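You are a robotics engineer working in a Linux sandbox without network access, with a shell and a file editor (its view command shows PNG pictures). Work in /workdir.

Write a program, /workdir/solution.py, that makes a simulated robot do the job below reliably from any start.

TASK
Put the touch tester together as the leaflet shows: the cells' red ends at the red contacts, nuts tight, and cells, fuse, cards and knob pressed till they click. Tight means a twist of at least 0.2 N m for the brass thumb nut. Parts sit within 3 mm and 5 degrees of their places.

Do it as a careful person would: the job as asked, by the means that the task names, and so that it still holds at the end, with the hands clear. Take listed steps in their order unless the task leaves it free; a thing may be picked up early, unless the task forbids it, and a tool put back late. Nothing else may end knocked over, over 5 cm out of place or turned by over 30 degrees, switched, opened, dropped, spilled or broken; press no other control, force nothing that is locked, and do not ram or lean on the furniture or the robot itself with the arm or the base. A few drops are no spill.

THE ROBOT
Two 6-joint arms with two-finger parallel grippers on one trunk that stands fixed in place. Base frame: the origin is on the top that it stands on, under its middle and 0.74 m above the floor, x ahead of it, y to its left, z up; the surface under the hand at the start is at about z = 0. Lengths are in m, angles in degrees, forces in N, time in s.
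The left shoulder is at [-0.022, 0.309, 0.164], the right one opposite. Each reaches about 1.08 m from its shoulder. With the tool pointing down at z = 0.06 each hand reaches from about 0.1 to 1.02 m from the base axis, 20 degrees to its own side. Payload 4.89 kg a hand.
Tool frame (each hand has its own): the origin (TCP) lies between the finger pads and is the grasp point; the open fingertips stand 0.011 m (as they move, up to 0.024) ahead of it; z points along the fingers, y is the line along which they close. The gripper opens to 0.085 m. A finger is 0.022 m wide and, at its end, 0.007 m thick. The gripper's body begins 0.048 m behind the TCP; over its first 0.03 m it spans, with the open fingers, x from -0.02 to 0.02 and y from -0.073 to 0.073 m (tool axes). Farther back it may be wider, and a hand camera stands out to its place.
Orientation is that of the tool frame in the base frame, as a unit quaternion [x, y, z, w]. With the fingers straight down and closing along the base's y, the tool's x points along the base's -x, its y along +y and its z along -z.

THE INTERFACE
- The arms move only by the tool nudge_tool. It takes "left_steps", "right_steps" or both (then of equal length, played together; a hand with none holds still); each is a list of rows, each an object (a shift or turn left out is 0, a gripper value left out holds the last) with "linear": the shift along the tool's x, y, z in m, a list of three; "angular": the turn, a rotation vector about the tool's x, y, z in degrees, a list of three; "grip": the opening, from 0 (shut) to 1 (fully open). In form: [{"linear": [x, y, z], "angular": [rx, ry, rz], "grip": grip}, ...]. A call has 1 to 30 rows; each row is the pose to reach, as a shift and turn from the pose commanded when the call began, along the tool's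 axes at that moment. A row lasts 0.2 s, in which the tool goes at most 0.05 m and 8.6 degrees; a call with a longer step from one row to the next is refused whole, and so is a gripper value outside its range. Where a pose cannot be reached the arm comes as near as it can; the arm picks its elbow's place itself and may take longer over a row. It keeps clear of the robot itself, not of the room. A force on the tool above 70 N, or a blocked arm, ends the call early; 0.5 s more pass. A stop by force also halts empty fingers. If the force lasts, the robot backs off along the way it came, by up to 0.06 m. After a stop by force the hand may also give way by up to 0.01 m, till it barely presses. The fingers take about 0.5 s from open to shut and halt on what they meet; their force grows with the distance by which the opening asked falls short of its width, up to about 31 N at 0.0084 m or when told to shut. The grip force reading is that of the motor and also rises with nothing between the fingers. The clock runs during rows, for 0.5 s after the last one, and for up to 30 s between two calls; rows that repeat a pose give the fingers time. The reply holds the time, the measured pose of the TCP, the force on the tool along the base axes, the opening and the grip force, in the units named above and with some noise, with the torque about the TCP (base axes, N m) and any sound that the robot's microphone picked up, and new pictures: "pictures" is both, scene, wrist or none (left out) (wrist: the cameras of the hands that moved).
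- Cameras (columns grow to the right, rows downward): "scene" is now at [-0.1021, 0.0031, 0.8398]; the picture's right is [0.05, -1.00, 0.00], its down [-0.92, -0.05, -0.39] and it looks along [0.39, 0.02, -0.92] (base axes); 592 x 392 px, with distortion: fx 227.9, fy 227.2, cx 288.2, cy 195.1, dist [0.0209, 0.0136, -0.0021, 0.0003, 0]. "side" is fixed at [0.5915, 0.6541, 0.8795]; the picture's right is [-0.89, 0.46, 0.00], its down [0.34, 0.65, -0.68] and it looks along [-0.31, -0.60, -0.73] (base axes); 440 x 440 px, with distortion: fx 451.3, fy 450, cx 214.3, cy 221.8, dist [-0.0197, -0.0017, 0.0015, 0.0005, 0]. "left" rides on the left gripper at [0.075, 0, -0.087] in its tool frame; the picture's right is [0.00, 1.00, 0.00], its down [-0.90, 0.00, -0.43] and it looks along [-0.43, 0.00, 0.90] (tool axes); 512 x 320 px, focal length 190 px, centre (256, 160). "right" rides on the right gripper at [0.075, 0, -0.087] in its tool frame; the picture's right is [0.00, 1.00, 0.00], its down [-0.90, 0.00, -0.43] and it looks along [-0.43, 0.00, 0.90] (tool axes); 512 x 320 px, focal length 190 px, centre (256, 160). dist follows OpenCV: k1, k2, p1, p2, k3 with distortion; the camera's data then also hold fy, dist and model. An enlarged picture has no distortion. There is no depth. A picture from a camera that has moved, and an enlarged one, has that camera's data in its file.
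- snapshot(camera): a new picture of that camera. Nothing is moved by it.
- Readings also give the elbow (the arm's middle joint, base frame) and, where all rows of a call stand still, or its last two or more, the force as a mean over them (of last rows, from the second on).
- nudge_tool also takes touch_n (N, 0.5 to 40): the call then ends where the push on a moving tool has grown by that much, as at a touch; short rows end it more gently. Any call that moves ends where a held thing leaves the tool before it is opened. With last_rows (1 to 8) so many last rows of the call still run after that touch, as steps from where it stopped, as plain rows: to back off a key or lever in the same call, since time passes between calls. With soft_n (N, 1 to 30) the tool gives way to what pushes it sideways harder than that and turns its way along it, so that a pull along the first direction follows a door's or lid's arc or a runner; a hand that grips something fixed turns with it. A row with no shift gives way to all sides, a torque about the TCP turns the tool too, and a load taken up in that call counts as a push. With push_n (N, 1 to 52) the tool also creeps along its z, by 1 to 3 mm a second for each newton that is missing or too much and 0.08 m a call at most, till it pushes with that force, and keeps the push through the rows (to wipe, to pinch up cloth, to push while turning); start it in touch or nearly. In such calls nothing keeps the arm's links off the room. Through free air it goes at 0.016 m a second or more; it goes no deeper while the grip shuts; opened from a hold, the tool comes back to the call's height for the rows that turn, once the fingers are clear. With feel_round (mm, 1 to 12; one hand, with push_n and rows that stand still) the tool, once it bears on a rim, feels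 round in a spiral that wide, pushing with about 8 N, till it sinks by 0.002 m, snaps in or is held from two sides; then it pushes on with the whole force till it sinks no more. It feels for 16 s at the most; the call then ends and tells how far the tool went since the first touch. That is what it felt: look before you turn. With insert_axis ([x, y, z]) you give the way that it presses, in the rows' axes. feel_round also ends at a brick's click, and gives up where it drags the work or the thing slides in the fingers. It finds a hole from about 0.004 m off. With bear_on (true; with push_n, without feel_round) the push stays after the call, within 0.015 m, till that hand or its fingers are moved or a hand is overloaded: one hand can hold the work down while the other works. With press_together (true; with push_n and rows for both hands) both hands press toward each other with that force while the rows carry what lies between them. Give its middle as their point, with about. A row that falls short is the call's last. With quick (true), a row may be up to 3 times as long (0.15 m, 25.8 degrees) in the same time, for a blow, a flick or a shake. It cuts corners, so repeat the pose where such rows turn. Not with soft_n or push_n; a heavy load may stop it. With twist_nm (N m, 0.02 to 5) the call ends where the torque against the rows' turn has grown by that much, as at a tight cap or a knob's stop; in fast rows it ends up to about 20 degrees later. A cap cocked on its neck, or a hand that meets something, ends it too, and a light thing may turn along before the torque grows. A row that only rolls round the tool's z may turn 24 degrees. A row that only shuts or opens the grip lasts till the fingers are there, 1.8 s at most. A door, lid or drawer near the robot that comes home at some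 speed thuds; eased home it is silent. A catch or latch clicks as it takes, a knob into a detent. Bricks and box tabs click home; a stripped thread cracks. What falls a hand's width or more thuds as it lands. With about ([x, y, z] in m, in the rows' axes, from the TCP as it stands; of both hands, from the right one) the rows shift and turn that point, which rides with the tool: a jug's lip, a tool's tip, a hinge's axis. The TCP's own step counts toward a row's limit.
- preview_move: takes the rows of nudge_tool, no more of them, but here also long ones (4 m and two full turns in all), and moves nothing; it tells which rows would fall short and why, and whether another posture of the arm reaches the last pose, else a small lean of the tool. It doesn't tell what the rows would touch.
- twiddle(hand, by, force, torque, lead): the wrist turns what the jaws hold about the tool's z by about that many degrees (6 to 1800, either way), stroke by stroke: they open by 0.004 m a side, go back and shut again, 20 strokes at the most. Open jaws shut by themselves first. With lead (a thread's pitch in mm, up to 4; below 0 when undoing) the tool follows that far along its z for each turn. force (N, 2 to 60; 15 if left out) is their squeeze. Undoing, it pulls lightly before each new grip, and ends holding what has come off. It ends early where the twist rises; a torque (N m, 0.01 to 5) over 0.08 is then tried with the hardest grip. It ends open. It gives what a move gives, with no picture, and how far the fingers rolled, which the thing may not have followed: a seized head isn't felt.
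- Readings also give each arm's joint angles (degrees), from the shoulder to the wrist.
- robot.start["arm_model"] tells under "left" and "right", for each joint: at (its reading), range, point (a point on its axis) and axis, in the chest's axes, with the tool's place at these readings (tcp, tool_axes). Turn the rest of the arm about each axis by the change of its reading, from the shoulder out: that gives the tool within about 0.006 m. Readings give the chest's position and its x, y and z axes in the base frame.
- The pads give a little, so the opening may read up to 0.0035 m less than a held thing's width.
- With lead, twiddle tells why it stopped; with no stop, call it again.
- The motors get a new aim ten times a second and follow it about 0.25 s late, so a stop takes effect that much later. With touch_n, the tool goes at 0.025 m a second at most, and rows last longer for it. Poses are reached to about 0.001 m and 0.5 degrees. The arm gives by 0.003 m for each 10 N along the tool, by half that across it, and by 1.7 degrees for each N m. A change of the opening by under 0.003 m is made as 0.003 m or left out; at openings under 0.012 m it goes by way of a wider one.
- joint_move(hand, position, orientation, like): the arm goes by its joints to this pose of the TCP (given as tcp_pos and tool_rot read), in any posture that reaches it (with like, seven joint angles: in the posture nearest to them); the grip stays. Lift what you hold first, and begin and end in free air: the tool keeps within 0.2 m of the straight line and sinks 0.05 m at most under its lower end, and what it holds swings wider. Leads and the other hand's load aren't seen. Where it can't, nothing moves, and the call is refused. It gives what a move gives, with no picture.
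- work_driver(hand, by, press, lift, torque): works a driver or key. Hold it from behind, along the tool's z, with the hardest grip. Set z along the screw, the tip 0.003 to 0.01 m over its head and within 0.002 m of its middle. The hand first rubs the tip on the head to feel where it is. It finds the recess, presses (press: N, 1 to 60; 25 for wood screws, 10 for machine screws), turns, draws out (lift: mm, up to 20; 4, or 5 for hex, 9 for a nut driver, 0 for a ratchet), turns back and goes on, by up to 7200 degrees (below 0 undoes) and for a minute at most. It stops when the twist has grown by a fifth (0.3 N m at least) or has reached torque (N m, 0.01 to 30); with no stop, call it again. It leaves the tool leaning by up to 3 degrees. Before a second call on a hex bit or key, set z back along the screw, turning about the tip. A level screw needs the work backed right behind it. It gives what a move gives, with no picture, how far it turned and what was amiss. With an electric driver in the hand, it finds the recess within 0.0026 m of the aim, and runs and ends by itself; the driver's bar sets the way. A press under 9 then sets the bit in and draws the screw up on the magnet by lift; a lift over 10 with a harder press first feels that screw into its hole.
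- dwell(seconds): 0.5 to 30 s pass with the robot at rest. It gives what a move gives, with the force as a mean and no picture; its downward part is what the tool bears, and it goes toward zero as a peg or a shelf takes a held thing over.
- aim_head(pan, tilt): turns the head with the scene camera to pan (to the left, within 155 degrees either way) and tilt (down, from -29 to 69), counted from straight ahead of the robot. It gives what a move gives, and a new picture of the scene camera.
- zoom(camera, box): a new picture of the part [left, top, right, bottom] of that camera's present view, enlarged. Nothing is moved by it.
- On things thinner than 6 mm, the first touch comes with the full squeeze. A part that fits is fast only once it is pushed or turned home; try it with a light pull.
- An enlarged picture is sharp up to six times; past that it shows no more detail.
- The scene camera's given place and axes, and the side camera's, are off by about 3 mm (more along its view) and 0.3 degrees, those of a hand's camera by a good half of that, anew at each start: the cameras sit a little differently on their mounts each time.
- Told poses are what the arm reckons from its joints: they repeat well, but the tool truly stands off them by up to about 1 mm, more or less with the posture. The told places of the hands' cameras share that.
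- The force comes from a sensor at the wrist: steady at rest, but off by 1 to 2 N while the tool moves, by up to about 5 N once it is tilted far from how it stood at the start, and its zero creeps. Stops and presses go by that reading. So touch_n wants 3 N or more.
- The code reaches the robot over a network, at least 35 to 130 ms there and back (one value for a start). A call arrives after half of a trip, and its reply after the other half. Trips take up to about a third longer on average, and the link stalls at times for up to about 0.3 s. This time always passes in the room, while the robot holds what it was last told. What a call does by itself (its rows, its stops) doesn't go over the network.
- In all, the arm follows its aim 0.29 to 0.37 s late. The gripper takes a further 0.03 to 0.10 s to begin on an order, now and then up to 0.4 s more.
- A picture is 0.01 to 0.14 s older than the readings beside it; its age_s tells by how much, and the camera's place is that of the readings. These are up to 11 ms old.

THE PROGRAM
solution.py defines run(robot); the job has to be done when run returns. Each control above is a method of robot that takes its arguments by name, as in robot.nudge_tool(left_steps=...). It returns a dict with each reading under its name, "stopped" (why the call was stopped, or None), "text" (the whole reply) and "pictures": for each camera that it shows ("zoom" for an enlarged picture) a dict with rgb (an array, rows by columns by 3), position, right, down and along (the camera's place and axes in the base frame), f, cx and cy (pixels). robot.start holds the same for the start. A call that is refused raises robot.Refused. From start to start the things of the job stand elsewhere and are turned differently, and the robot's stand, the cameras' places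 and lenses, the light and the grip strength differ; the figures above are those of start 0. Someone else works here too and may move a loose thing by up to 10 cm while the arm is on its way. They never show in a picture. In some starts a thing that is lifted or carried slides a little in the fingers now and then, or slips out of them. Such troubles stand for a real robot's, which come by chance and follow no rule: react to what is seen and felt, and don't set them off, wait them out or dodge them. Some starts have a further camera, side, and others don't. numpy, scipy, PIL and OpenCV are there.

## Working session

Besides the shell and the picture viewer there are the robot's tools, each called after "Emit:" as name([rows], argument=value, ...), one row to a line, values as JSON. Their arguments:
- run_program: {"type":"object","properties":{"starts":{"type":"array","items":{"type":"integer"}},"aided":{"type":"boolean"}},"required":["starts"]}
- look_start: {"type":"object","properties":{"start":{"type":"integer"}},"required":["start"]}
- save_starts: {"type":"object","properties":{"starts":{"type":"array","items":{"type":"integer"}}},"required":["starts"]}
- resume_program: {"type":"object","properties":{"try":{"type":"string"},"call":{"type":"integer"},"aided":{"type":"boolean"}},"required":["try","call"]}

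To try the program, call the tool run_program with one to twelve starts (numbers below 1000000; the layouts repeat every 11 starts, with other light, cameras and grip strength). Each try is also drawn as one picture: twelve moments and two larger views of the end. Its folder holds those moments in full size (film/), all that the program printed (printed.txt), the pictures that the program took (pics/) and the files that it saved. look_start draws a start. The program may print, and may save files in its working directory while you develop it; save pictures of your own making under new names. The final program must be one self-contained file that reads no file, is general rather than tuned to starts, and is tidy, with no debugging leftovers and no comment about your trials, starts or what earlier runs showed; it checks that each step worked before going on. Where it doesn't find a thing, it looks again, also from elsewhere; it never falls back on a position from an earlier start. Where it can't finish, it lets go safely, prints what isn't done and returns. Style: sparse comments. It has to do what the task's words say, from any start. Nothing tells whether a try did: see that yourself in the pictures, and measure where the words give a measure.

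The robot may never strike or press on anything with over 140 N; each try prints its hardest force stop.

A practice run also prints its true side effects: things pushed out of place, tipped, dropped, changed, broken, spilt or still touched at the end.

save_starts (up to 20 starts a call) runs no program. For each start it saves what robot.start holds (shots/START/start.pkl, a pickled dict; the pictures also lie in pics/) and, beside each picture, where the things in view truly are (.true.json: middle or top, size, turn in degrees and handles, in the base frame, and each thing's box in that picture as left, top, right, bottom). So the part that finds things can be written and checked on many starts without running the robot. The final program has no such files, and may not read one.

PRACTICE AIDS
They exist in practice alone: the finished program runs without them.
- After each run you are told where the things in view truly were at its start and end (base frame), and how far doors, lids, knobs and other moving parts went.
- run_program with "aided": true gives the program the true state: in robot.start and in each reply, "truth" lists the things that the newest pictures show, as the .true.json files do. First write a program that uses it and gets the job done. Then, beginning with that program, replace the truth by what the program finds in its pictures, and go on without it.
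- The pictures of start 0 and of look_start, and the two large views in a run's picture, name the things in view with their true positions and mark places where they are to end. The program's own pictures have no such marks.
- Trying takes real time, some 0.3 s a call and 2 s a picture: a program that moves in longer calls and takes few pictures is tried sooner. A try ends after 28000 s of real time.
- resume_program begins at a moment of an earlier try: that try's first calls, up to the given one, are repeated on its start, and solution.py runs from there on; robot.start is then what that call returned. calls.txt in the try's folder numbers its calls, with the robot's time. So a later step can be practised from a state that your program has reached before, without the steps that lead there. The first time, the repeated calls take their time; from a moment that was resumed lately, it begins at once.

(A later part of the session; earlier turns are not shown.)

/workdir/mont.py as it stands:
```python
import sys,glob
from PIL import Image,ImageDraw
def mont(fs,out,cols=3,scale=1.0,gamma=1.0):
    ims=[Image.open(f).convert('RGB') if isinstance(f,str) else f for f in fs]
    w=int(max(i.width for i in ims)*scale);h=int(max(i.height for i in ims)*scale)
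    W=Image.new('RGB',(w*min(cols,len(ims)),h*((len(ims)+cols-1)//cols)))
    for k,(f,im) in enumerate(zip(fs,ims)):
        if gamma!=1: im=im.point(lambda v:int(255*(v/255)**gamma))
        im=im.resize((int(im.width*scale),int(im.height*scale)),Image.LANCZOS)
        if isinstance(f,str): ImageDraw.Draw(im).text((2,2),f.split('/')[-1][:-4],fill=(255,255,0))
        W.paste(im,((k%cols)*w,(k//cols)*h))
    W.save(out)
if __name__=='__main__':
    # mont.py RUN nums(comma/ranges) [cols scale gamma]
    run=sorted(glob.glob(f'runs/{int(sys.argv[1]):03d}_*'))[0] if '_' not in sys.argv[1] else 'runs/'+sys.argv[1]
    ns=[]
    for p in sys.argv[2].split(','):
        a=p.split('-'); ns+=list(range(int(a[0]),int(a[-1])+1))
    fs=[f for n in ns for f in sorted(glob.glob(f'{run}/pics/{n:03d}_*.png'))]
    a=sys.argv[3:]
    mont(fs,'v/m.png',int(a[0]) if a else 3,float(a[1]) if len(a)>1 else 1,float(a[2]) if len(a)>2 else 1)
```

```bash
cd /workdir && cat exp/off.py | head -70; cat pic.py; sed -n 183,194p runs/042_start87/calls.txt; grep -n -A6 "^## 2 cell" runs/042_start87/log.txt runs/038_start76/log.txt | cut -c1-200
```

```text
import pickle,glob,sys,json,os,time
import numpy as np, cv2
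src=''.join(open(f).read() for f in sorted(glob.glob('/workdir/src/[a-z]_*.py')))
exec(compile(src,'src','exec'))
def loadsurvey(d):
    log,truth=pickle.load(open(d+'/survey.pkl','rb'))
    views=[]
    for e in log:
        t=e['told']
        v=View(dict(rgb=e['rgb'],f=e['f'],cx=e['c'][0],cy=e['c'][1],position=t[:3,3],right=t[:3,0],down=t[:3,1],along=t[:3,2]))
        v.T=e['T']; v.tool=e['tool']; v.hand=e['hand']; v.poses=e['poses']; v.width=e['width']
        v.screens=[(gripper_shape(v.width),v.tool)]
        views.append(v)
    if len(views)>12:
        out=[]
        for k in range(0,len(views),4):
            a,b,c,d=views[k:k+4]
            rgb=np.vstack([np.hstack([a.rgb,b.rgb]),np.hstack([c.rgb,d.rgb])[80:]]); t=a.told
            v=View(dict(rgb=rgb,f=a.f,cx=a.centre[0],cy=a.centre[1],position=t[:3,3],right=t[:3,0],down=t[:3,1],along=t[:3,2]))
            for n in 'T tool hand poses width screens'.split(): setattr(v,n,getattr(a,n))
            out.append(v)
        views=out
    return views
def truth(s):
    sys.path.insert(0,'/workdir')
    from truths import things
    out=[]
    for k in (s%11,s%11+11):
        if k<20:
            for t in things(k):
                if not any(t['name']==o['name'] and np.allclose(t['centre'],o['centre'],atol=0.01) for o in out): out.append(t)
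    return out
RUNS=sorted(d for d in glob.glob('/workdir/runs/0[01]*_start*') if os.path.exists(d+'/survey.pkl') and '008' not in d)
def startof(d): return int(d.split('start')[-1])
CH={'left':Chain([0.06,0.42,0.164]),'right':Chain([0.06,-0.42,0.164])}
def prep(views):
    mats={h:mat_colour([v for v in views if v.hand==h] or views) for h in CH}
    for v in views:
        caps={h:CH[h].links(CH[h].solve(v.poses[h]))[0][0] for h in CH}
        v.bars=np.vstack([STAND]+[c[:7] if h==v.hand else c for h,c in caps.items()])
        paint(v,mats[v.hand])
    return views
TN={'cover':'tester cover','chassis':'touch tester chassis','board':'main board','cell':'cell','nut':'brass thumb nut','knob':'round knob','fuse':'fuse'}
def truthof(tr,name): return [t for t in tr if t['name']==TN.get(name,name.replace(' card',' model card'))]
PAL={GREY:(70,70,70),MAT:(0,110,110),RED:(255,0,0),ORANGE:(255,130,0),YELLOW:(255,255,0),GREEN:(0,255,0),BLUE:(0,0,255),PURPLE:(200,0,255),WHITE:(255,255,255)}
def labimg(v):
    im=np.zeros_like(v.rgb)
    for k,c in PAL.items(): im[v.labels==k]=c
    return im
def undump(e):
    t=e['told']
    v=View(dict(rgb=e['rgb'],f=e['f'],cx=e['c'][0],cy=e['c'][1],position=t[:3,3],right=t[:3,0],down=t[:3,1],along=t[:3,2]))
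    v.T=e['T']; v.tool=e['tool']; v.bars=e['bars']; v.labels=e['labels']
    v.screens=[(Shape(hiding=[c*1000 for c in cs]),T) for cs,T in e['screens']]
    return v
def overlay(v,items,gain=1.3):
    im=np.clip(v.rgb*gain,0,255).astype(np.uint8).copy()
    for shape,T in items:
        _,_,p,_=edge_samples(v,shape,T,3.0)
        for x,y in v.project(apply(T,p)): im[min(int(y),im.shape[0]-1),min(int(x),im.shape[1]-1)]=(255,0,255)
    return im
def show(ims,cols=3,scale=1.0,out='v/m.png'):
    from PIL import Image
    sys.path.insert(0,'/workdir')
    from mont import mont
    mont([Image.fromarray(i) for i in ims],out,cols,scale)
class FakeArm(Arm):
    def __init__(self,name,room):
        self.name,self.room,self.chain=name,room,CH[name]; self.load=None; self.width=85; room.feet.append(self.chain.base)
        self.T=pose(np.array([0.4,-0.52,0.35])*self.chain.flip,DOWN); self.aim=self.T.copy(); self.home=self.T.copy(); self.at_home=self.body()
# pic.py RUN from to [cols scale gamma] : montage of the zoom pictures taken between two call numbers
import sys,glob
from mont import mont
run=glob.glob('/workdir/runs/'+sys.argv[1])[0]
calls=[l.split() for l in open(run+'/calls.txt')]
z=[int(c[0]) for c in calls if c[-1]=='zoom']
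p=sorted(glob.glob(run+'/pics/*zoom.png'),key=lambda f:int(f.split('/')[-1].split('_')[0]))
fs=[(a,f) for a,f in zip(z,p) if int(sys.argv[2])<=a<=int(sys.argv[3])]
print([a for a,_ in fs]); a=sys.argv[4:]
mont([f for _,f in fs],'/workdir/v/m.png',int(a[0]) if a else 3,float(a[1]) if len(a)>1 else 0.8,float(a[2]) if len(a)>2 else 0.8)
183 237.4 s zoom
184 248.1 s nudge_tool
185 248.3 s preview_move
186 253.7 s nudge_tool
187 253.8 s zoom
188 255.2 s nudge_tool
189 256.5 s nudge_tool
190 259.3 s nudge_tool
191 261.2 s nudge_tool
192 263.4 s nudge_tool
193 265.5 s nudge_tool
194 266.6 s dwell
runs/042_start87/log.txt:22:## 2 cell
runs/042_start87/log.txt-23- [183] inspect cell right True [ 471.  -497.4    9. ] [-0.   0.  83.1] err [-0.1 -0.8  0. ]
runs/042_start87/log.txt-24-  plan ('stage', 'right', 'w64.2', 'g22 t7') 8s at [324.4 197.9   8.4] [ 1.000e-01 -1.000e-01  1.767e+02]
runs/042_start87/log.txt-25-Trying again: the cell did not come between the pads.
runs/042_start87/log.txt-26-   (touch ['', '[ 0.1 -0.4 -0.2] F [0.3 0.4 0.3]'] w [85.1, 78.1] )
runs/042_start87/log.txt-27- [201] inspect cell right False [ 470.5 -497.4    9. ] [-0.   0.  83.3] err [-40.5 -60.8   0. ]
runs/042_start87/log.txt-28- [210] inspect cell left False [ 470.5 -497.4    9. ] [-0.   0.  83.3] err [-40.5 -60.8   0. ]
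--
runs/038_start76/log.txt:31:## 2 cell
runs/038_start76/log.txt-32- [242] inspect cell right True [ 470.9 -497.8    9. ] [-0.   0.  83.1] err [-0.2 -1.2  0. ]
runs/038_start76/log.txt-33-  plan ('stage', 'right', 'w64.2', 'g24 t8') 7s at [325.3 196.7  10. ] [-2.000e-01 -1.000e-01  1.766e+02]
runs/038_start76/log.txt-34-  [252] nudge_tool | stopped in row 5 (right hand): the held thing left the tool; the commanded pose is now the measured one
runs/038_start76/log.txt-35-Trying again: the cell slipped out of the fingers.
runs/038_start76/log.txt-36-   (touch ['', '[-0.3 -0.2  0.4] F [ 0.  -0.1  0.5]'] w [85.2, 0.0] )
runs/038_start76/log.txt-37- [266] search cell [ 471. -499.    9.] up [0. 0. 1.] true [([246.0, -106.0, 21.0], -94.0, 0), ([471.0, -499.0, 9.0], 83.0, 9)]
```

```bash
cd /workdir && sed -n 70,140p exp/off.py; python pic.py 042_start87 181 201 3 0.8; grep -h "w64" runs/0[34]*/log.txt -A2 | grep -v "touch\|^--\|gauge" | cut -c1-110 | tail -50
```

```text
        self.T=pose(np.array([0.4,-0.52,0.35])*self.chain.flip,DOWN); self.aim=self.T.copy(); self.home=self.T.copy(); self.at_home=self.body()
def fakeworld(d):
    D=pickle.load(open(d+'/look.pkl','rb')); room=Room()
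    room.mat,room.wall,room.cartons,room.leaflet=D['room']; room.bare=room.measure(room.mat)
    room.things=[Thing(KINDS[n],T) for n,T0,T,_ in D['close']]
    arms=[FakeArm(n,room) for n in ('left','right')]; arms[0].other,arms[1].other=arms[::-1]
    return room,arms
LOOKS=sorted(glob.glob('/workdir/runs/01[12]_start*'),key=lambda d:startof(d)%11)
def stateworld(path):
    st=pickle.load(open('/workdir/runs/'+path,'rb')); room=Room()
    room.mat,room.wall,room.cartons,room.leaflet=st['room']; room.chart([])
    for n,T,seat in st['things']:
        t=Thing(KINDS[n],T); t.seat=seat; room.add(t)
    arms=[FakeArm(n,room) for n in ('left','right')]; arms[0].other,arms[1].other=arms[::-1]
    for a,d in zip(arms,st['arms']): vars(a).update(d); a.T=a.aim.copy()
    return room,arms
def why(arm,goal,n=8):
    for q in itertools.islice(arm.ways(arm.aim,goal),n):
        if not within_limits(q,1.5).all(): bad=~within_limits(q,1.5); print('limits',np.flatnonzero(bad)[[0,-1]],len(q),q[bad][0].round()); continue
        if np.abs(np.diff(q,axis=0)).max()>12: print('jump'); continue
        r,o=arm.room_gaps(q,arm.width,arm.load),arm.own_gaps(q,arm.width,arm.load)
        print('room',(r[[0,r.argmin(),-1]]*1000).round(),r.argmin(),'own',(o[[0,o.argmin(),-1]]*1000).round(),o.argmin(),len(q))
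def zooms(run):
    run='/workdir/runs/'+run
    calls=[l.split() for l in open(run+'/calls.txt')]
    z=[int(c[0]) for c in calls if c[-1]=='zoom']
    p=sorted(glob.glob(run+'/pics/*zoom.png'),key=lambda f:int(f.split('/')[-1].split('_')[0]))
    return dict(zip(z,p))
def shot(f):
    j=json.load(open(f[:-3]+'json')); j['rgb']=cv2.imread(f)[:,:,::-1].copy(); return j
class Replay:
    def __init__(s,run,calls): z=zooms(run); s.shots=[shot(z[c]) for c in calls]
    def zoom(s,**k): return {'pictures':{'zoom':s.shots.pop(0)}}
def replayed(arm,run,calls,width):
    arm.robot=Replay(run,calls); arm.width=width; arm.T=arm.aim=View(arm.robot.shots[0]).told@inv(arm.mount)
    return arm.picture(*[(0,0,1,1)]*len(calls))
def unpack(x,z):
    if isinstance(x,list): return [unpack(y,z) for y in x]
    if isinstance(x,dict):
        if 'view' in x:
            shots=[shot(z[c]) for c in x['view']]; t=[s['rgb'] for s in shots]
            v=View({**shots[0],'rgb':np.vstack([np.hstack(t[:2]),np.hstack(t[2:])]) if len(t)==4 else t[0]})
            v.T,v.tool,v.bars,v.width,v.arm=x['T'],x['tool'],x['bars'],x['width'],x['arm']; scr=[tuple(s) for s in unpack(x['screens'],z)]
            v.screens=[s for s in scr if s[0] in (CARTONS,LEAFLET_SCREEN)]+scr[:1]; paint(v,x['mat']); v.screens=scr
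            return v
        if 'shape' in x: t=x['shape']; return None if t is None else eval(t) if isinstance(t,str) else eval(t[0])(t[1])
        if 'kind' in x: return KINDS[x['kind']]
        if 'thing' in x: t=Thing(KINDS[x['thing']],x['T']); t.seat=x['seat']; return t
        return {k:unpack(y,z) for k,y in x.items()}
    return x
def events(run): return pickle.load(open('/workdir/runs/'+run+'/events.pkl','rb'))
def args(run,e): return unpack(e['a'],zooms(run))
def ps(T): return '%s %s' % ((T[:3, 3] * 1000).round(1), rotvec(T[:3, :3]).round(1))
[183, 187, 198, 201]
 [356] took left w64/64.0 lean 38 c21
 [368] laid down at [ 335. -300.]
 [304] took left w64/64.1 lean 30 c19
 [315] laid down at [ 360. -356.]
 [460] took left w64/64.0 lean 31 c19
  [462] nudge_tool | heard: thud
FORCED DROP cover [399.  29. 470.]
 [386] took left w64/64.0 lean 31 c19
 [397] laid down at [ 359. -356.]
  plan ('stage', 'right', 'w64.2', 'g94 t16') 11s at [-30.5 -75.6  17. ] [ 0.  -0.1 -0.7]
 [188] took right w64.20000156888995/64.9 lean 20 c16
 [195] laid down at [128.  90.]
  plan ('stage', 'right', 'w64.2', 'g103 t9') 12s at [ 32.1 -77.1  17. ] [ 0.1 -0.1 -0.4]
Trying again: the cell did not come between the pads.
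  plan ('stage', 'right', 'w64.5', 'g41 t16') 19s at [-415.3   64.4   11.6] [ -0.9  -0.9 -99.2]
 [150] took right w64.51588311191732/64.7 lean 38 c16
 [157] laid down at [ 337. -251.]
  plan ('stage', 'left', 'w64.0', 'g43 t19') 1s at [246.2  50.9   0.6] [ 2.000e-01 -1.000e-01 -1.767e+02]
 [324] took left w64/64.0 lean 30 c19
 [336] laid down at [ 360. -356.]
  plan ('stage', 'right', 'w64.2', 'g24 t8') 7s at [325.3 196.7  10. ] [-2.000e-01 -1.000e-01  1.766e+02]
  [252] nudge_tool | stopped in row 5 (right hand): the held thing left the tool; the commanded pose is now th
Trying again: the cell slipped out of the fingers.
  plan ('stage', 'right', 'w64.2', 'g24 t8') 9s at [326.6 196.9  10. ] [-2.000e-01 -1.000e-01  1.767e+02]
 [281] took right w64.20000659292022/64.8 lean 0 c8
 [288] laid down at [122. -92.]
  plan ('stage', 'left', 'w64.3', 'g35 t21') 16s at [-12.4 362.7  13.2] [ -0.5   0.  179.6]
 [209] took left w64.29377198669081/64.8 lean 0 c21
 [217] laid down at [120.  30.]
  plan ('stage', 'right', 'w64.3', 'g37 t16') 16s at [-415.8   65.9   14. ] [  0.3   0.2 -99. ]
 [150] took right w64.31879082966316/64.9 lean 20 c16
 [157] laid down at [ 356. -235.]
  plan ('stage', 'left', 'w64.0', 'g43 t19') 1s at [246.6  51.7   0.6] [ 1.000e-01 -2.000e-01 -1.767e+02]
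 [322] took left w64/64.0 lean 30 c19
 [332] laid down at [ 346. -277.]
  plan ('stage', 'right', 'w64.2', 'g22 t7') 8s at [324.4 197.9   8.4] [ 1.000e-01 -1.000e-01  1.767e+02]
Trying again: the cell did not come between the pads.
  plan ('stage', 'left', 'w64.3', 'g35 t25') 14s at [-11.5 362.9  15.5] [ -0.7  -0.4 179.3]
Trying again: the cell did not come between the pads.
  plan ('stage', 'right', 'w64.3', 'g37 t17') 13s at [-33.4 365.8  15.2] [ -0.5  -0.4 179.1]
 [290] took right w64.29329660237482/64.8 lean 20 c17
 [298] laid down at [122. -37.]
```

```bash
cd /workdir; ls; wc -l src/*.py; cat build.sh; ls runs | tail -30
```

```text
build.sh
ev.py
exp
lg.py
mk.sh
mont.py
pic.py
pics
rn.py
runs
shots
solution.py
src
st.py
start0
t2.sh
truths.py
v
   325 src/a_geom.py
   149 src/b_parts.py
   114 src/b_partskinds.py
   403 src/c_arms.py
   464 src/d_sight.py
   166 src/e_job.py
   366 src/f_plan.py
   176 src/g_work.py
   335 src/h_job.py
  2498 total
#!/bin/sh
# build.sh [extra files]  -> solution.py
cat src/[a-z]_*.py "$@" > solution.py && python -c "import ast;ast.parse(open('solution.py').read())" && wc -l solution.py
037_start70
037_start71
037_start72
037_start73
038_start74
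038_start75
038_start76
038_start77
038_start78
038_start79
038_start80
038_start81
038_start82
038_start83
038_start84
039_start79
040_start79
041_start79
042_start79
042_start85
042_start86
042_start87
042_start88
042_start89
042_start90
042_start91
042_start92
042_start93
042_start94
042_start95
```

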